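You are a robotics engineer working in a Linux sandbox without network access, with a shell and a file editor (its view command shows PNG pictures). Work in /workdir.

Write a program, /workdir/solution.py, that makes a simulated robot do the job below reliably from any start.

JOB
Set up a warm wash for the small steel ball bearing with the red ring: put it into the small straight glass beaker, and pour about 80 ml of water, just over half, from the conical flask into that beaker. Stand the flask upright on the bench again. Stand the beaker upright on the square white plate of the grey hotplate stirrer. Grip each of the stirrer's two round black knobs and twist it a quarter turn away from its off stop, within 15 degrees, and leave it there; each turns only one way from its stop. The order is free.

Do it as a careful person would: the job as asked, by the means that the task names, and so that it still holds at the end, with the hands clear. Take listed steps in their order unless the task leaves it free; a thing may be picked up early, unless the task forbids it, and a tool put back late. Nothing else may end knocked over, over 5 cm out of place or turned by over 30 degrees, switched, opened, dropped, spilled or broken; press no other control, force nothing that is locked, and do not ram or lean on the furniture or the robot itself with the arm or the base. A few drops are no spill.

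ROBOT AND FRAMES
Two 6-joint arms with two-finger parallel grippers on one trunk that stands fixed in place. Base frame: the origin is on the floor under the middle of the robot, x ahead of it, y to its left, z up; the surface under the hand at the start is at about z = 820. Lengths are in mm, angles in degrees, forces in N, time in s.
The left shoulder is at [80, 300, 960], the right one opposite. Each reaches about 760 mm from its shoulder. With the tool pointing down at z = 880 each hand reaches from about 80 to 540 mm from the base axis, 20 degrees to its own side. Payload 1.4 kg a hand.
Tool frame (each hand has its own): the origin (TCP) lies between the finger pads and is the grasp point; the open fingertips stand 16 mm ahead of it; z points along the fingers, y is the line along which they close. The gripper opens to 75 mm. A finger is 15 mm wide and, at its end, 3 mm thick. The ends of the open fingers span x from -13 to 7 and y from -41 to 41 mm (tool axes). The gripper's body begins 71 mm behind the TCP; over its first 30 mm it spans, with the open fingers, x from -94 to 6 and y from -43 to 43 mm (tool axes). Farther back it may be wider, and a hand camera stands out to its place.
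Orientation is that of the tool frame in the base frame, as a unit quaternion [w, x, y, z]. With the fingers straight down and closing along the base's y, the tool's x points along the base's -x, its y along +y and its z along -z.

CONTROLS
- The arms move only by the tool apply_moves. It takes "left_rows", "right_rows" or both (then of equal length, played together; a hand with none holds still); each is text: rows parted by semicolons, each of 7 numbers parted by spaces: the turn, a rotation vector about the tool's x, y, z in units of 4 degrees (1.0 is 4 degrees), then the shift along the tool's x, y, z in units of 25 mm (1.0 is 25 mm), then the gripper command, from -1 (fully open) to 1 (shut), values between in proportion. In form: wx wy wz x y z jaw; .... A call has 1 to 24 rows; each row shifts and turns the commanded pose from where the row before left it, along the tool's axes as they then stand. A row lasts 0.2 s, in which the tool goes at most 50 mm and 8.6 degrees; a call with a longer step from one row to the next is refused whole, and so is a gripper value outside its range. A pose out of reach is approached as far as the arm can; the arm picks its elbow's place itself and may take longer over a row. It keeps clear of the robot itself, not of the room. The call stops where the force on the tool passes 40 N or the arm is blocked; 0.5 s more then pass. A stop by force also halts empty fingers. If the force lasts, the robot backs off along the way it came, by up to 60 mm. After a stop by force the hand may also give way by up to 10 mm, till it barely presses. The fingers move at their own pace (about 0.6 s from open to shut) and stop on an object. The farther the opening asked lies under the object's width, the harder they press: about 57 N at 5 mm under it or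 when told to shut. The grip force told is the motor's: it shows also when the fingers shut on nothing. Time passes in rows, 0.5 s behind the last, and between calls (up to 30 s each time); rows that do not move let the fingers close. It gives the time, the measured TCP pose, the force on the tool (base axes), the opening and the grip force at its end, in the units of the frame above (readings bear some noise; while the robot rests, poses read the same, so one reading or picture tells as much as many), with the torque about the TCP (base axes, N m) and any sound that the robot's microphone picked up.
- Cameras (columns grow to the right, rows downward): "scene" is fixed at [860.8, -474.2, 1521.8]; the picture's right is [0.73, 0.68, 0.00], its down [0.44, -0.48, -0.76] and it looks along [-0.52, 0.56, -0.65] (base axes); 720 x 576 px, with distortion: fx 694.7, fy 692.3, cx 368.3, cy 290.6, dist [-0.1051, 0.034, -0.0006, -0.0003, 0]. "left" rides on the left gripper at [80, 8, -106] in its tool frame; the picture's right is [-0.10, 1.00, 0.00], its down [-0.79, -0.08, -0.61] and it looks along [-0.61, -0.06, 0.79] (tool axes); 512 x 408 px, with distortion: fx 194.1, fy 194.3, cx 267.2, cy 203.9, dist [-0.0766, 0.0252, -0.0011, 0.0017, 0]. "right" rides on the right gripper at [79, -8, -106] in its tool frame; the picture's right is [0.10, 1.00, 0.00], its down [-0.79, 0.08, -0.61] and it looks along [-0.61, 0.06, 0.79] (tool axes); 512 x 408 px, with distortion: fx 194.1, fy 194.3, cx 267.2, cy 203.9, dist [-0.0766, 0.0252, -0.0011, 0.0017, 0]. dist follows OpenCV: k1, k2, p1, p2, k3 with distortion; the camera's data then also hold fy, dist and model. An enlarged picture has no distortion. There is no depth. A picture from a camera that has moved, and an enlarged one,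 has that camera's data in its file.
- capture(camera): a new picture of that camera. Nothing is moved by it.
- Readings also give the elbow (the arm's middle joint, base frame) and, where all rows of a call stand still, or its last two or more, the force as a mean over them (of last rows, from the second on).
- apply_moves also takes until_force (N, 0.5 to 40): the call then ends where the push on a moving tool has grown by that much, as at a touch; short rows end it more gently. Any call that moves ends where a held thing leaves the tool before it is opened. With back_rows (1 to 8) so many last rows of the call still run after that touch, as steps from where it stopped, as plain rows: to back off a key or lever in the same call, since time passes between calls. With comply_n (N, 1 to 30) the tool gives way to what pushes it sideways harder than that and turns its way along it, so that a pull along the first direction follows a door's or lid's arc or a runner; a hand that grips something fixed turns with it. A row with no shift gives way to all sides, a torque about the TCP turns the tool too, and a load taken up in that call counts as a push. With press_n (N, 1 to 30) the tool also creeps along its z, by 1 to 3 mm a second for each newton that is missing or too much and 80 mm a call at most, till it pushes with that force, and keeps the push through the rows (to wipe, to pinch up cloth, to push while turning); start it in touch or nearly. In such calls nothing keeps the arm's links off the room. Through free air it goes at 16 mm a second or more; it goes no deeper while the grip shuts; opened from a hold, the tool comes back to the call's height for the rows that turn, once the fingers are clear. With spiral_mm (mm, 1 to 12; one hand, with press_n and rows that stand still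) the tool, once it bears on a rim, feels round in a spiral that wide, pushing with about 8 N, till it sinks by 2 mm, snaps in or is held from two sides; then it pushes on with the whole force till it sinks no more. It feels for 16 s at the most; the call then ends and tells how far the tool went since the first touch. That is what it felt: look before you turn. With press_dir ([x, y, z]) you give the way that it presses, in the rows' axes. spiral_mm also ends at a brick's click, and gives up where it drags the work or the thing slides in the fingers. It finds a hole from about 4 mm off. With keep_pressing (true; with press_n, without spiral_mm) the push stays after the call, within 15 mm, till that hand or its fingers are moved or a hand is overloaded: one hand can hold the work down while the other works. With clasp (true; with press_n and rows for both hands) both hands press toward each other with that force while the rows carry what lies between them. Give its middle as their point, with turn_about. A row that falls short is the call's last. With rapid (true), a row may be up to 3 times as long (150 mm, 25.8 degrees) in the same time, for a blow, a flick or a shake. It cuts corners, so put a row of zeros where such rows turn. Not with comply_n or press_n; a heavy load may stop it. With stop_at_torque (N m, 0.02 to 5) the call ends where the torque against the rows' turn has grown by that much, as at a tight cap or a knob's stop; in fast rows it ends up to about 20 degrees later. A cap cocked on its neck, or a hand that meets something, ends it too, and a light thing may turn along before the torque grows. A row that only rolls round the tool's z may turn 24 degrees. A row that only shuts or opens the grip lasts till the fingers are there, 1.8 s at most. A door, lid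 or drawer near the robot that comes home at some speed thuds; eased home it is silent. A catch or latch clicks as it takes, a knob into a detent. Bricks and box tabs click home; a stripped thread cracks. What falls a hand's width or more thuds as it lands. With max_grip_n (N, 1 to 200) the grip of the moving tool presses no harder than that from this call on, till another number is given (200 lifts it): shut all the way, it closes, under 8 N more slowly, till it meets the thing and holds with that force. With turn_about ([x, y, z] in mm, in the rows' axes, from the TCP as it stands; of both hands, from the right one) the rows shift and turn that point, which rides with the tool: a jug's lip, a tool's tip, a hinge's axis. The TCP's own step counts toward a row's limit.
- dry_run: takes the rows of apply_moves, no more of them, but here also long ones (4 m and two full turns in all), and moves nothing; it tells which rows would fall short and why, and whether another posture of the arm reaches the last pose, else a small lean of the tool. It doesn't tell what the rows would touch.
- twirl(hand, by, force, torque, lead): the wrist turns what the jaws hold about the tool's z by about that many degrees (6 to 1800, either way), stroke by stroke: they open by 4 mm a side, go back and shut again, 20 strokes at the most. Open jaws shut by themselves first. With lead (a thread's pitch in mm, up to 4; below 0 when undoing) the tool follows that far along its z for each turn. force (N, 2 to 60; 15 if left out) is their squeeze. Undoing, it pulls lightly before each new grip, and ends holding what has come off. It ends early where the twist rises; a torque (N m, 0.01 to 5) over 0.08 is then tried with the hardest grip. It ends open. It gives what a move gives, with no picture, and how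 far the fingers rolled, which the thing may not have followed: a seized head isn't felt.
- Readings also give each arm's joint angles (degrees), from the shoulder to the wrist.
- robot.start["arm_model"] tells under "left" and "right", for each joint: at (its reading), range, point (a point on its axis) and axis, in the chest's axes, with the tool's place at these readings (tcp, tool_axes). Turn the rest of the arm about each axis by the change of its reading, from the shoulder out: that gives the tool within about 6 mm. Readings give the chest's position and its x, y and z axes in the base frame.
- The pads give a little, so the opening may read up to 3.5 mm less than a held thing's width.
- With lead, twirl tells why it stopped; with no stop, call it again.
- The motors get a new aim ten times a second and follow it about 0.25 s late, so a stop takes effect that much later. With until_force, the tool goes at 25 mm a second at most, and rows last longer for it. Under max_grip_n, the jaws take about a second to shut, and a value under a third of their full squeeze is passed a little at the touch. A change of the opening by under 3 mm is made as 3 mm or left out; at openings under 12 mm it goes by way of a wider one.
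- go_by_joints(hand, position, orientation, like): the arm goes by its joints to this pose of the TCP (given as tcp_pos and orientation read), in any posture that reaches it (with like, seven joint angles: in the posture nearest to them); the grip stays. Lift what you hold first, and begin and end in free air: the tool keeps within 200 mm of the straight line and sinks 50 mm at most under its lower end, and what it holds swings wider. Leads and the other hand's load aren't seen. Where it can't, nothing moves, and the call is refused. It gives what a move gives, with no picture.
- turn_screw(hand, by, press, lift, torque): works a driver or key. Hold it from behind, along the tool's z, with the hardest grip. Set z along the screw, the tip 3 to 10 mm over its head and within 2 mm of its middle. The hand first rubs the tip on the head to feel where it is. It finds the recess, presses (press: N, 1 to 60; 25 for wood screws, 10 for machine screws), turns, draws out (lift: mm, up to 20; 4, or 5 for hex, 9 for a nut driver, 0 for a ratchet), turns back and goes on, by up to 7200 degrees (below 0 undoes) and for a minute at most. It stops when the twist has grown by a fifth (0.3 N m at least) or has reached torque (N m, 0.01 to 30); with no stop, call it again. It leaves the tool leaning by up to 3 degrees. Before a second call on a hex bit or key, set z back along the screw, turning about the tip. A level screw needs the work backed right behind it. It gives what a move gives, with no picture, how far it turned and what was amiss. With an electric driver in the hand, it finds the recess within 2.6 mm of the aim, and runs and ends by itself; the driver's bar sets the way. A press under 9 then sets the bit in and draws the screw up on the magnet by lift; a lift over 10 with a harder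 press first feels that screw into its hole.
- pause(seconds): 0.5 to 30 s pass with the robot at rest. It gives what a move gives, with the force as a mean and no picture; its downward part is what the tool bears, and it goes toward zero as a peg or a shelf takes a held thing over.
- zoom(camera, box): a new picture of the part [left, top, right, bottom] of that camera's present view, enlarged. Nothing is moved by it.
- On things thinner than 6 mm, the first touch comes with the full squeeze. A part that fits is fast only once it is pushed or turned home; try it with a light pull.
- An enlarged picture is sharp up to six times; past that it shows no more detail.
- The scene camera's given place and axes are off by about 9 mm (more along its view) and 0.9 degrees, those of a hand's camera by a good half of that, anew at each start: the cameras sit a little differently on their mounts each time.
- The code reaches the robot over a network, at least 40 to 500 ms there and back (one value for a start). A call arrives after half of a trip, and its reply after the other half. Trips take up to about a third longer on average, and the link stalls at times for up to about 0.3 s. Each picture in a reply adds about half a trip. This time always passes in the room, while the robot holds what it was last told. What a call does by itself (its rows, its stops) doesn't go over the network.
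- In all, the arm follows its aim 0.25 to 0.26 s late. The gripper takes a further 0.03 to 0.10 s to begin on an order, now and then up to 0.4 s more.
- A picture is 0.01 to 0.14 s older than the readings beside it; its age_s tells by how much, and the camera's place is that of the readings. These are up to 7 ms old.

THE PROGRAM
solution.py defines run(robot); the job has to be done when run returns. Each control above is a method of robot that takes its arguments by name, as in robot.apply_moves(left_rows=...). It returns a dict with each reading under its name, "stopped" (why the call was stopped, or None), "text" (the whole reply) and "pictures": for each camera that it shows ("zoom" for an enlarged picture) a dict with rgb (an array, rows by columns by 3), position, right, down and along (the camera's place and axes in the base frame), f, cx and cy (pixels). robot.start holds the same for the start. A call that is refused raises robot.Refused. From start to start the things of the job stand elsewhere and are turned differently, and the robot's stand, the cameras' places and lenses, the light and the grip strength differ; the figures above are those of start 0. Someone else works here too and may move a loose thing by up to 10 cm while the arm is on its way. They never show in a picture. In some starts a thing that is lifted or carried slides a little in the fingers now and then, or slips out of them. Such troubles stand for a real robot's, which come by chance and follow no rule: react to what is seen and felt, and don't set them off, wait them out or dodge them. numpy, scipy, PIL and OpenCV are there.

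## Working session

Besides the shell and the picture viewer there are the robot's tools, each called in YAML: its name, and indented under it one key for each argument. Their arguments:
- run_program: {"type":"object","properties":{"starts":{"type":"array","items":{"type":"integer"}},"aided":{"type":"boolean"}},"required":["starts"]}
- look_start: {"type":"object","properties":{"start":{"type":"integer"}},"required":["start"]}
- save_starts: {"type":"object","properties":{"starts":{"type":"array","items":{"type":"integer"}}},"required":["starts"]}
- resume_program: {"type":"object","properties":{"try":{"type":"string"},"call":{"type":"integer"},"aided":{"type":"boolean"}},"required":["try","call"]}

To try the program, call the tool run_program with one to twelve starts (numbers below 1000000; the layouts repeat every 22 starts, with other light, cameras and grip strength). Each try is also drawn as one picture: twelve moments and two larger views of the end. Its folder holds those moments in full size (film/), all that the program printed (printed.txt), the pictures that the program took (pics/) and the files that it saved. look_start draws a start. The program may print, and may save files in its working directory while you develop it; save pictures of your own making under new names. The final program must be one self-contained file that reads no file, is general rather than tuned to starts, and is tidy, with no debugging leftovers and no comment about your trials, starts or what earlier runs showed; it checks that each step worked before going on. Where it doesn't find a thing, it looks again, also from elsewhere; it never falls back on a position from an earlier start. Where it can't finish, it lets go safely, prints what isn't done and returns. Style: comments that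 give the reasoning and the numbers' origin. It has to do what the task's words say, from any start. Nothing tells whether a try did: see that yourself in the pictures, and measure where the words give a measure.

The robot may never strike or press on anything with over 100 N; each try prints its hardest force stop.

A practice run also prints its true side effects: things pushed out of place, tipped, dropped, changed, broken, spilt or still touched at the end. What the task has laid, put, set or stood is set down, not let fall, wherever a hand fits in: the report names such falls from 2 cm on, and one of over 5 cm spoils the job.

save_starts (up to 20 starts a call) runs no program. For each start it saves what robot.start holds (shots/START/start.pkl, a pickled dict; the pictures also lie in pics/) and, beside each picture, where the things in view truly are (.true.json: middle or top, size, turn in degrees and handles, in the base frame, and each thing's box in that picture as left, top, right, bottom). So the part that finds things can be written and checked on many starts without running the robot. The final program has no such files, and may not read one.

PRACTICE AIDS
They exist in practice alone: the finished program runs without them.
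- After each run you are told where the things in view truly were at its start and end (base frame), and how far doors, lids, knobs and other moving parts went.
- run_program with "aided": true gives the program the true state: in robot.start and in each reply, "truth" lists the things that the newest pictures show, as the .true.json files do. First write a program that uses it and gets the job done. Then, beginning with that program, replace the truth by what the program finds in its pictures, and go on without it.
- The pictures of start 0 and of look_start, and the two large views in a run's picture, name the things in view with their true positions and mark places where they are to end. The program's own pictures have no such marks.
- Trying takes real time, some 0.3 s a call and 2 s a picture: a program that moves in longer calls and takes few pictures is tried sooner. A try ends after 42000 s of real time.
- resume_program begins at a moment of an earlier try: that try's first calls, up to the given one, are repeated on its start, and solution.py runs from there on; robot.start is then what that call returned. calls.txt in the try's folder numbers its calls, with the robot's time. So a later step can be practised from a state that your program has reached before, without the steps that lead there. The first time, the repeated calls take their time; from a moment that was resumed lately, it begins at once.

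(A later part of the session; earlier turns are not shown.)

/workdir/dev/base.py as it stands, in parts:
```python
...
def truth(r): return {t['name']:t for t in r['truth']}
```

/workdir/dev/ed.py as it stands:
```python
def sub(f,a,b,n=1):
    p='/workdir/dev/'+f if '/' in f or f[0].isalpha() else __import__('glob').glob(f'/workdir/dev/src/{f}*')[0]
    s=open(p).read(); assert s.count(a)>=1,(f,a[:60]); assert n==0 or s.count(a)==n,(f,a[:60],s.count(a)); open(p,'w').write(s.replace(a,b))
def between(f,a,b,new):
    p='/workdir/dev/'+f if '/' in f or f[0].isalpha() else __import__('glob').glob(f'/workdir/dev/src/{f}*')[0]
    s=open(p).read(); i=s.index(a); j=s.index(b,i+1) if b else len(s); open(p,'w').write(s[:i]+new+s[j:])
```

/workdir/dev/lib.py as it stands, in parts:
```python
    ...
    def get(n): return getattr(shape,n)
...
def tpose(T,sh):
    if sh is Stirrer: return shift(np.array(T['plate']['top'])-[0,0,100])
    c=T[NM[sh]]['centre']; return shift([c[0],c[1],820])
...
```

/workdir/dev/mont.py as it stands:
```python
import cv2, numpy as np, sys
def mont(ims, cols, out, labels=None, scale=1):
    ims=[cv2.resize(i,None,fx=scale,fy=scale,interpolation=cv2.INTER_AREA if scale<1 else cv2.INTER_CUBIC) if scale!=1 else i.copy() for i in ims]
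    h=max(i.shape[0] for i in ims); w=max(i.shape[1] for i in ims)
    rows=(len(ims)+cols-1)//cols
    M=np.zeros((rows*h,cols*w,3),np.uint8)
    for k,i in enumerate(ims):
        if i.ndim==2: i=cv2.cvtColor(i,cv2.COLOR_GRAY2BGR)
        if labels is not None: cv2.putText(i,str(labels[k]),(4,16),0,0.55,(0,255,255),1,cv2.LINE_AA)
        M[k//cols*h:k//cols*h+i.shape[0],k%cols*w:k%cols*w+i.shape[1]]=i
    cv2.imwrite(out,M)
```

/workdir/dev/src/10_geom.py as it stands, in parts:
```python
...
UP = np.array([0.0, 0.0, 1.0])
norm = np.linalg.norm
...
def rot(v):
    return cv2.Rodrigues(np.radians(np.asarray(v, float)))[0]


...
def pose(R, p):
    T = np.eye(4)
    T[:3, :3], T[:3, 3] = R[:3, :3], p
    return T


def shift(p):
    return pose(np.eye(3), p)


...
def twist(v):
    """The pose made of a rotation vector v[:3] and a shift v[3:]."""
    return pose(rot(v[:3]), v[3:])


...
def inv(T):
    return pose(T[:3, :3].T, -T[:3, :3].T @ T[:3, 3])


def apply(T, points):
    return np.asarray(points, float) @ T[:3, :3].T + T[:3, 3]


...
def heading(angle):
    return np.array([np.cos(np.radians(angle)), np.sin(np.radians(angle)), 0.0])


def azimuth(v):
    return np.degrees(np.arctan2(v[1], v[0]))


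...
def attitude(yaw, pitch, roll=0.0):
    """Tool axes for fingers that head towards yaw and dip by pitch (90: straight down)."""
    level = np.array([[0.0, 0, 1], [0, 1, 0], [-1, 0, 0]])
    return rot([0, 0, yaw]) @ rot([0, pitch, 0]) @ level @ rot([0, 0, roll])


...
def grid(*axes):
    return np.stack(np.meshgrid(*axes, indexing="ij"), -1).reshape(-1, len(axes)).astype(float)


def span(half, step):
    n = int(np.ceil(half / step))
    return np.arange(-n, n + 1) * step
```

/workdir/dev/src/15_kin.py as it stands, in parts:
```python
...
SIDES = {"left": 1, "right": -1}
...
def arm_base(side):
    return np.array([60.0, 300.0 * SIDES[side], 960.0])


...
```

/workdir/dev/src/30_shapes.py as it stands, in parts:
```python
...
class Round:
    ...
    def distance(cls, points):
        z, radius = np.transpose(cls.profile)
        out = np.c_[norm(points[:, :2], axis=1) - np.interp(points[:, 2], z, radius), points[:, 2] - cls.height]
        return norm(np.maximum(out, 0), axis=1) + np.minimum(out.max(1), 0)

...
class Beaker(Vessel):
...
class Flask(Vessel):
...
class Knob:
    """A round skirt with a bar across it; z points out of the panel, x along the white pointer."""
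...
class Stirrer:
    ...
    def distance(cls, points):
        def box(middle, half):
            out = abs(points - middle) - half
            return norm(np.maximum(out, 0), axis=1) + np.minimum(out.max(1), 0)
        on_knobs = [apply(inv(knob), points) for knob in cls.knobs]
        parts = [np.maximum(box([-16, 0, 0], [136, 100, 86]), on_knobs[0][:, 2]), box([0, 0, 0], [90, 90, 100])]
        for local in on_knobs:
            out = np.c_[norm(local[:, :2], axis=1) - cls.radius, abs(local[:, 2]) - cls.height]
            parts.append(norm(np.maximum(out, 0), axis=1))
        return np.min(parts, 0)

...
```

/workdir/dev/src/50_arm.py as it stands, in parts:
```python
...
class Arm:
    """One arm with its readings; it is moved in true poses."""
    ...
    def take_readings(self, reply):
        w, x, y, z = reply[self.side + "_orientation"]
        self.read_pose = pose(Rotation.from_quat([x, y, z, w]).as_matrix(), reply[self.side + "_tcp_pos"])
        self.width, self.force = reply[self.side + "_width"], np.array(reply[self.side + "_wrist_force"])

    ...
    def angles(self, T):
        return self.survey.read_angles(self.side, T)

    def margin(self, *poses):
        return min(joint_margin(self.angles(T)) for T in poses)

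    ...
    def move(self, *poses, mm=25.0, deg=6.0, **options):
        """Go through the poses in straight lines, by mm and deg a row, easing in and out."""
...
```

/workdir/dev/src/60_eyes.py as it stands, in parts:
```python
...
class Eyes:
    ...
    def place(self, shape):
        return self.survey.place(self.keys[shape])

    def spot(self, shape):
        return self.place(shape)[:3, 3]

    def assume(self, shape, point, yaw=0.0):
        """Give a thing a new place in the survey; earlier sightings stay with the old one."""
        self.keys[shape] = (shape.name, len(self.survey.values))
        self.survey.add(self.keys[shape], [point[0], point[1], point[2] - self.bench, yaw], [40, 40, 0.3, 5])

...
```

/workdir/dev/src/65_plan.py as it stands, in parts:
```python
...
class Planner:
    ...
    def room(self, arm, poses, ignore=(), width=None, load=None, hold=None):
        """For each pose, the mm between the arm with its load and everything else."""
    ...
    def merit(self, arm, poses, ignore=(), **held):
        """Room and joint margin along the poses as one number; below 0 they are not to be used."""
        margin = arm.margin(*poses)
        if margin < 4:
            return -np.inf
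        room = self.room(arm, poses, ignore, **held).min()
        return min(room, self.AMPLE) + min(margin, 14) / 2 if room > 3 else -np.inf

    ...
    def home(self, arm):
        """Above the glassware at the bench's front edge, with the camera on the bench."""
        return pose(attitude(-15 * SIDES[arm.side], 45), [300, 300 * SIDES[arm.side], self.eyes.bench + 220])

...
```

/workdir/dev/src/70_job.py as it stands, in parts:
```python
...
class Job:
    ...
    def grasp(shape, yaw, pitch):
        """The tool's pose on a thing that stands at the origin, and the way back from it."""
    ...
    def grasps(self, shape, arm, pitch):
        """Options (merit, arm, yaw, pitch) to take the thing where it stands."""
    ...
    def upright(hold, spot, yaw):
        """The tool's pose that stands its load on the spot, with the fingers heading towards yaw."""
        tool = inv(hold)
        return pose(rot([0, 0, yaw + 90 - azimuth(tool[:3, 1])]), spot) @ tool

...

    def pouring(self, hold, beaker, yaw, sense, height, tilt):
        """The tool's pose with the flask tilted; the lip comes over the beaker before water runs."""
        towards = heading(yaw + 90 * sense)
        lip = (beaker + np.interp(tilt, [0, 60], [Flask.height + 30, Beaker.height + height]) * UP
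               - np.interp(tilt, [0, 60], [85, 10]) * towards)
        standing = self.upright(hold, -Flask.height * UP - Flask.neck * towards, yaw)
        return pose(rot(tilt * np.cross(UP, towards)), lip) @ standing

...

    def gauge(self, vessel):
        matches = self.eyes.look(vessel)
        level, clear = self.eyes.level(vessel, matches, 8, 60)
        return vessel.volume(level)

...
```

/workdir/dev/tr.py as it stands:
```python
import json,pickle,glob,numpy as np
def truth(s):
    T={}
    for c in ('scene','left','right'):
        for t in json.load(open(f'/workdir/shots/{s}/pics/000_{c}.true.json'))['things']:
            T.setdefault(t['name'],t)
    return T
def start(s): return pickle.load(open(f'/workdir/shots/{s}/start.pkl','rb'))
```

```bash
cd /workdir && tail -n +19 runs/010_start9/dbg.txt | cut -c1-240
```

```text
[36 36s]  sight flask [ 479.4 -215.3  819.8] [('s', 0.8, 1.0, [0.7, 1.4, 2.0]), ('l', 0.72, 1.0, [-4.0, 6.0, 0.0]), ('r', 0.75, 1.0, [-0.4, -0.7, 1.0])]
[36 36s]  look flask [ 479.  -215.3  819.8] err [ 2.   0.7 -0.2]
[36 36s]  level flask [38.5, 0.56] ml 149.9 [('s', 37.75, 0.58), ('l', 38.5, 0.57), ('r', 38.75, 0.65)]
[39 51s]  sight flask [ 479.  -215.3  819.8] [('s', 0.79, 1.0, [0.8, 1.3, 2.0]), ('l', 0.73, 1.0, [-2.8, 4.8, 0.2])]
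[39 51s]  look flask [ 478.3 -214.1  819.8] err [ 1.3  1.9 -0.2]
[41 54s]  sight flask [ 478.3 -214.1  819.8] [('r', 0.62, 0.91, [-1.5, -1.3, -0.5])]
[41 54s]  look flask [ 476.3 -215.5  819.8] err [-0.7  0.5 -0.2]
[43 58s]  jaws right 0 -> 35.1 tcp [ 473.9 -215.8  934.1] yaw/pitch 11 8 F [-3.  -0.9  0.7]
[44 60s] took flask 35.1 [ 474.5 -214.   917.4] {'centre': [474.0, -214.0, 916.0], 'tilt': 0} lag [-0.1  1.3  1.5  2.8  0.  -0.1] sag [0.  0.8 0.7 3.2 0.  0.1]
[46 60s]  load flask True [('s', 0.85), ('l', 0.74)] [ 0.  -0.9 -0.1  1.4  3.5 -0.2] mid [ 474.  -210.6  916. ] 0.7 (was 0.2 ) {'centre': [474.0, -214.0, 916.0], 'tilt': 0}
[46 60s] cpu 16 miss [2.2 3.  3.2]
```

```bash
cd /workdir/dev && python3 - <<'E'
from ed import *
between('70','    def pouring(self','    def gauge(','''    def pouring(self, hold, beaker, yaw, aside, height, tilt):
        """The tool's pose with the flask tilted; the lip comes over the beaker before water runs."""
        towards = heading(yaw + aside)
        lip = (beaker + np.interp(tilt, [0, 60], [Flask.height + 30, Beaker.height + height]) * UP
               - np.interp(tilt, [0, 60], [85, 10]) * towards)
        standing = self.upright(hold, -Flask.height * UP - Flask.neck * towards, yaw)
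        return pose(rot(tilt * np.cross(UP, towards)), lip) @ standing

    def pours(self, arm, hold, beaker):
        """Options (merit, yaw, aside, height) to pour; the lower the lip, the less it splashes."""
        held = dict(width=Flask.grip, load=Flask, hold=hold)
        for turn, aside in grid(span(45, 15), [-90, -70, -50, 50, 70, 90]):
            yaw = azimuth(beaker - arm_base(arm.side)) + turn
            for height in range(20, 75, 5):
                poses = [self.pouring(hold, beaker, yaw, aside, height, tilt) for tilt in (0, 20, 40, 60, 76, 92)]
                balls = np.vstack([arm.balls(T, Flask.grip) for T in poses])
                if min(Beaker.distance(balls[:, :3] - beaker) - balls[:, 3]) > 10:
                    yield self.planner.merit(arm, poses, [Beaker], **held) - abs(turn) / 10, yaw, aside, height
                    break

''')
E
cat > sim.py <<'E'
from lib import *
class Fake:
    Refused=ValueError
    def __init__(s):
        s.start=tr.start(0); s.T={}; s.w={k:75. for k in SIDES}; s.t=0; s.hook=None
        for k in SIDES:
            w,x,y,z=s.start[k+'_orientation']; s.T[k]=pose(Rotation.from_quat([x,y,z,w]).as_matrix(),s.start[k+'_tcp_pos'])
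    def reply(s):
        r=dict(stopped=None,text='',t=s.t)
        for k in SIDES:
            q=Rotation.from_matrix(s.T[k][:3,:3]).as_quat(); r[k+'_orientation']=q[[3,0,1,2]]; r[k+'_tcp_pos']=s.T[k][:3,3]; r[k+'_width']=s.w[k]; r[k+'_wrist_force']=[0,0,0]
        return r
    def pause(s,seconds): s.t+=seconds; return s.reply()
    def apply_moves(s,**kw):
        for k in SIDES:
            for row in kw.get(k+'_rows','').split(';'):
                if row:
                    v=np.array(row.split(),float); s.T[k]=s.T[k]@twist(v[:6]*[4,4,4,25,25,25]); s.w[k]=(1-v[6])*37.5; s.t+=.2
                    if s.hook: s.hook(k)
        s.t+=.7; return s.reply()
def layout(n):
    T=tr.truth(n); W={sh:tpose(T,sh) for sh in (Stirrer,Bearing,Beaker,Flask,Jug)}; W[Jug][0,3]+=14; return W
def mkjob(W):
    Arm.FRICTION=Arm.FRICTION*0; Arm.STIFFNESS=np.full(6,1e9)
    r=Fake(); job=Job(r)
    for a in job.arms.values(): a.move(pose(attitude(0,80),a.pose[:3,3]+115*UP),job.planner.home(a))
    for sh,T in W.items(): job.eyes.assume(sh,T[:3,3])
    return job
E
cat > t15.py <<'E'
from sim import *
for n in range(22):
    job=mkjob(layout(n)); o=f'{n:2d} {job.eyes.spot(Beaker)[:2]}'
    arm=job.arms['right']
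    for pitch in (8,16,25):
        g=max(job.grasps(Flask,arm,pitch),key=lambda o:o[0]); k=job.eyes.spot(Beaker); b=azimuth(k-arm_base('right'))
        ps=list(job.pours(arm,inv(job.grasp(Flask,0,pitch)[0]),k)); o+=f' | g{g[0]:4.0f} '
        for a in (90,70,50,-70):
            p=max(x for x in ps if x[2]==a); o+=f' {p[0]:3.0f}/{p[1]-b:3.0f}/{p[3]}' if p[0]>-99 else '     -     '
    print(o,flush=True)
E
python3 t15.py
```

```text
 0 [487.  34.] | g  28      -          -          -          -      | g  28      -          -          -          -      | g  28      -          -          -          -     
 1 [457. 105.] | g  32      -          -          -       29/-30/35 | g  32      -          -          -       22/-30/35 | g  32      -          -          -        7/-30/35
 2 [369. 182.] | g  32   25/-45/40     -          -       32/  0/35 | g  32      -          -          -       32/  0/35 | g  32      -          -          -       32/  0/35
 3 [580. 148.] | g  28      -          -          -          -      | g  30      -          -          -          -      | g  32      -          -          -          -     
 4 [517. 208.] | g  32      -          -          -          -      | g  32      -          -          -          -      | g  32      -          -          -          -     
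 5 [413.  84.] | g  31   22/-45/40  29/-30/35  30/-15/35  32/  0/35 | g  32   13/-30/40  27/-30/35  23/  0/35  32/  0/35 | g  32   10/-30/40  13/-15/35  20/  0/35  32/  0/35
 6 [401. 267.] | g  30    8/-30/40     -          -       23/ 15/35 | g  32      -          -          -          -      | g  32      -          -          -          -     
 7 [424. 212.] | g   3   14/  0/40     -          -       30/ 15/35 | g   6   27/  0/40     -          -       30/ 15/35 | g   8   29/  0/40     -          -       14/  0/35
 8 [435. 140.] | g  30      -          -          -       30/-15/35 | g  32      -          -          -       24/-15/35 | g  32      -          -          -       16/ 15/35
 9 [482. 172.] | g  30      -          -          -          -      | g  32      -          -          -          -      | g  32      -          -          -          -     
10 [445. 178.] | g-inf   14/-45/40     -          -       31/  0/35 | g-inf      -          -          -       31/  0/35 | g-inf      -          -          -       26/  0/35
11 [533. 139.] | g  28      -          -          -       12/  0/35 | g  30      -          -          -       16/ 15/35 | g  32      -          -          -       17/  0/35
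12 [406. 155.] | g  32   15/-30/40  16/-15/35  14/  0/35  32/  0/35 | g  32   15/-30/40  16/-15/35   9/ 15/35  32/  0/35 | g  32   13/-30/40     -          -       32/  0/35
13 [599.  56.] | g  32      -          -          -          -      | g  32      -          -          -          -      | g  32      -          -          -          -     
14 [542. 146.] | g  31      -          -          -       21/-30/35 | g  32      -          -          -       13/  0/35 | g  32      -          -          -       17/  0/35
15 [585. 187.] | g  25      -          -          -        9/  0/35 | g  25      -          -          -          -      | g  26      -          -          -          -     
16 [434. 247.] | g  27   27/-15/40  16/  0/35     -       23/ 15/35 | g  28   27/-15/40     -          -          -      | g  31   23/  0/40     -          -          -     
17 [483. 177.] | g  29      -          -          -       29/-15/35 | g  31      -          -          -       26/-15/35 | g  32      -          -          -       10/-15/35
18 [401. 194.] | g  32   17/-30/40  17/-15/35   9/ 15/35  32/  0/35 | g  32   17/-30/40     -          -       32/  0/35 | g  32   14/ 30/40     -          -       31/  0/35
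19 [445. 258.] | g  15   30/-15/40  10/ 30/35     -       17/ 15/35 | g  18   23/-15/40     -          -          -      | g  22   20/  0/40     -          -          -     
20 [415. 245.] | g  28   30/-15/40  19/  0/35     -       30/ 15/35 | g  30   30/-15/40     -          -       29/ 15/35 | g  32   32/  0/40     -          -          -     
21 [411. 118.] | g  32      -       12/-30/35   9/-15/35  32/  0/35 | g  32      -        6/-30/35     -       30/-15/35 | g  32      -          -          -       29/-15/35
```

```bash
cd /workdir/dev && python3 - <<'E'
from sim import *
for n in (10,7):
    job=mkjob(layout(n)); arm=job.arms['right']; sp=job.eyes.spot(Flask)
    g,back=job.grasp(Flask,azimuth(sp-arm_base('right')),8); T=shift(sp)@g; B=arm.balls(T,75)
    print(arm.angles(T),arm.margin(T))
    for sh in job.eyes.keys:
        d=sh.distance(apply(inv(job.eyes.place(sh)),B[:,:3]))-B[:,3]; print(sh.name,d.min(),B[d.argmin()])
    print(job.planner.room(arm,[T],[Flask]),[round(o[0]) if o[0]>-99 else None for o in job.grasps(Flask,arm,8)], job.arms['left'].pose[:3,3])
E
```

```text
[ 22.4   68.78 -49.96  -8.     0.     0.  ] 32.23772334427048
stirrer -4.0 [527.08 -65.8  931.36   4.  ]
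bearing 111.68755983384241 [483.73 -76.1  941.58  10.  ]
beaker 210.10961101373803 [461.41 -79.89 949.74  15.  ]
flask 17.296677422201338 [517.52 -67.58 949.86   5.  ]
measuring jug 388.49184662982304 [527.98 -65.43 938.29   4.  ]
[-4.] [None, None, None, None, None, None, None, None, None, None, None] [ 300.  300. 1040.]
[ 13.94  79.23 -54.9   -8.     0.    -0.  ] 26.874700330331194
stirrer -5.0 [ 482.89 -153.28  933.03    5.  ]
bearing 199.35298908401836 [ 482.89 -153.28  933.03    5.  ]
beaker 319.460177964242 [ 427.88 -156.63  949.74   15.  ]
flask 17.296677422201352 [ 485.19 -152.71  949.86    5.  ]
measuring jug 422.7660927564797 [ 495.86 -152.12  938.29    4.  ]
[-5.] [None, None, None, None, None, None, None, None, None, 3, None] [ 300.  300. 1040.]
```

```bash
cd /workdir/dev && python3 - <<'E'
from ed import *
sub('30','norm(local[:, :2], axis=1) - cls.radius, abs(local[:, 2]) - cls.height','norm(local[:, :2], axis=1) - Knob.radius, abs(local[:, 2]) - Knob.height')
E
python3 t15.py
```

```text
 0 [487.  34.] | g  30   26/-45/40  29/-30/35  29/-15/35  29/ 30/35 | g  32      -       27/-30/35  20/  0/35  29/-30/35 | g  32      -          -          -       29/-30/35
 1 [457. 105.] | g  32   20/-45/40  23/-30/35  25/  0/35  32/  0/35 | g  32      -       21/-30/35  24/  0/35  32/  0/35 | g  32      -       18/-15/35     -       32/  0/35
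 2 [369. 182.] | g  32   32/  0/40  31/  0/35  28/ 15/35  32/  0/35 | g  32   32/  0/40  31/  0/35  28/ 45/35  32/  0/35 | g  32   32/  0/40  31/  0/35  28/ 45/35  32/  0/35
 3 [580. 148.] | g  28      -          -          -       32/  0/35 | g  30      -          -          -       31/  0/35 | g  32      -          -          -       30/-15/35
 4 [517. 208.] | g  32      -          -          -       32/  0/35 | g  32      -          -          -       32/  0/35 | g  32      -          -          -          -     
 5 [413.  84.] | g  31   24/ 45/40  29/-30/35  30/-15/35  32/  0/35 | g  32   24/ 45/40  27/-30/35  23/  0/35  32/  0/35 | g  32   24/ 45/40  14/ 45/35  20/  0/35  32/  0/35
 6 [401. 267.] | g  30   18/-15/40  14/ 15/35     -       23/ 15/35 | g  32   16/  0/40  14/ 15/35     -          -      | g  32   16/  0/40     -          -          -     
 7 [424. 212.] | g  32   32/  0/40  32/  0/35  29/ 30/35  30/ 15/35 | g  32   32/  0/40  30/ 15/35  17/ 30/35  30/ 15/35 | g  32   32/  0/40  30/ 15/35     -       14/  0/35
 8 [435. 140.] | g  30   18/-15/40  14/  0/35  12/  0/35  32/  0/35 | g  32   23/ 30/40  14/  0/35  11/ 15/35  32/  0/35 | g  32   29/ 30/40  14/  0/35  11/ 15/35  32/  0/35
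 9 [482. 172.] | g  30    8/-45/40     -          -       32/  0/35 | g  32    4/-45/40     -          -       32/  0/35 | g  32      -          -          -       32/  0/35
10 [445. 178.] | g  32   32/  0/40  32/  0/35  30/ 15/35  31/  0/35 | g  32   32/  0/40  32/  0/35  29/ 30/35  31/  0/35 | g  32   32/  0/40  30/ 15/35  29/ 30/35  31/  0/35
11 [533. 139.] | g  28      -          -          -       32/  0/35 | g  30      -          -          -       32/  0/35 | g  32      -          -          -       32/  0/35
12 [406. 155.] | g  32   32/  0/40  30/ 15/35  29/ 30/35  32/  0/35 | g  32   32/  0/40  30/ 15/35  29/ 30/35  32/  0/35 | g  32   32/  0/40  30/ 15/35  29/ 30/35  32/  0/35
13 [599.  56.] | g  32      -          -          -       32/  0/35 | g  32      -          -          -       28/  0/35 | g  32      -          -          -       25/-15/35
14 [542. 146.] | g  31   14/-45/40     -          -       23/-30/35 | g  32   10/-45/40     -          -       27/-30/35 | g  32      -          -          -       23/-15/35
15 [585. 187.] | g  32      -          -          -       31/  0/35 | g  32      -          -          -       30/-15/35 | g  32      -          -          -          -     
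16 [434. 247.] | g  27   32/  0/40  30/ 15/35  21/ 30/35  23/ 15/35 | g  28   32/  0/40  30/ 15/35     -          -      | g  31   32/  0/40     -          -          -     
17 [483. 177.] | g  29   24/-30/40  28/-15/35  17/ 15/35  32/  0/35 | g  31   26/ 30/40  23/-15/35   8/ 30/35  32/  0/35 | g  32   23/-30/40  14/  0/35   8/ 30/35  32/  0/35
18 [401. 194.] | g  32   32/  0/40  30/ 15/35  29/ 30/35  32/  0/35 | g  32   32/  0/40  30/ 15/35  28/ 45/35  32/  0/35 | g  32   32/  0/40  30/ 15/35  25/ 45/35  31/  0/35
19 [445. 258.] | g  31   32/  0/40  30/ 15/35     -       17/ 15/35 | g  32   32/  0/40  25/ 15/35     -          -      | g  32   32/  0/40     -          -          -     
20 [415. 245.] | g  28   32/  0/40  30/ 15/35  28/ 45/35  30/ 15/35 | g  30   32/  0/40  29/ 30/35     -       29/ 15/35 | g  32   32/  0/40   9/ 15/35     -          -     
21 [411. 118.] | g  32   23/ 30/40  25/  0/35  26/ 15/35  32/  0/35 | g  32   23/ 30/40  25/  0/35  26/ 15/35  32/  0/35 | g  32   28/ 45/40  25/  0/35  26/ 15/35  32/  0/35
```

```bash
cd /workdir/dev && wc -l src/*.py && cat b.sh && cat e8.py
```

```text
  106 src/10_geom.py
   69 src/15_kin.py
  184 src/20_vision.py
  160 src/30_shapes.py
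   87 src/40_survey.py
  107 src/50_arm.py
  195 src/60_eyes.py
   94 src/65_plan.py
  283 src/70_job.py
 1285 total
#!/bin/bash
# b.sh [experiment files]: builds solution.py; with no argument the final program
cd /workdir/dev
if [ $# -eq 0 ]; then cat src/*.py > ../solution.py; else cat src/*.py dbg.py "$@" > ../solution.py; fi
python3 -c "import ast;ast.parse(open('/workdir/solution.py').read())" && wc -l ../solution.py
def dose(job,arm,tilted):
    E=job.eyes; E.sight_load(arm); V0=job.water[Flask]
    for t in (84,86,88,90):
        arm.move(tilted(68),deg=2); arm.settle(tilted(68),3)
        arm.move(*map(tilted,np.linspace(72,t,5)),deg=1); P('tilt',t,tilt_of(arm.pose@arm.hold),arm.pose[:3,3]-tilted(t)[:3,3]); job.robot.pause(seconds=4); E.sight_load(arm)
        arm.move(*map(tilted,np.linspace(t,60,5)),deg=2); job.robot.pause(seconds=3)
        v=job.gauge(Beaker); P('model',V0-Flask.volume(145,t)); job.water[Beaker]=v; job.water[Flask]=V0-v; arm.weight=(90+V0-v)*.0098
Job.dose=dose
def main(robot):
    job=Job(robot); job.get_ready(); job.find_stirrer(); job.find_things(); report(job)
    job.pour(); job.planner.park(); job.gauge(Flask); job.gauge(Beaker); job.put_bearing_in(); P(tt(Bearing),tt(Beaker)); job.planner.park(); job.put_beaker_on()
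    for k in Stirrer.knobs: job.turn_knob(k)
    job.planner.park(); job.eyes.look(Beaker); job.eyes.look(Bearing,job.eyes.spot(Beaker)+4*UP,doubt=20)
```

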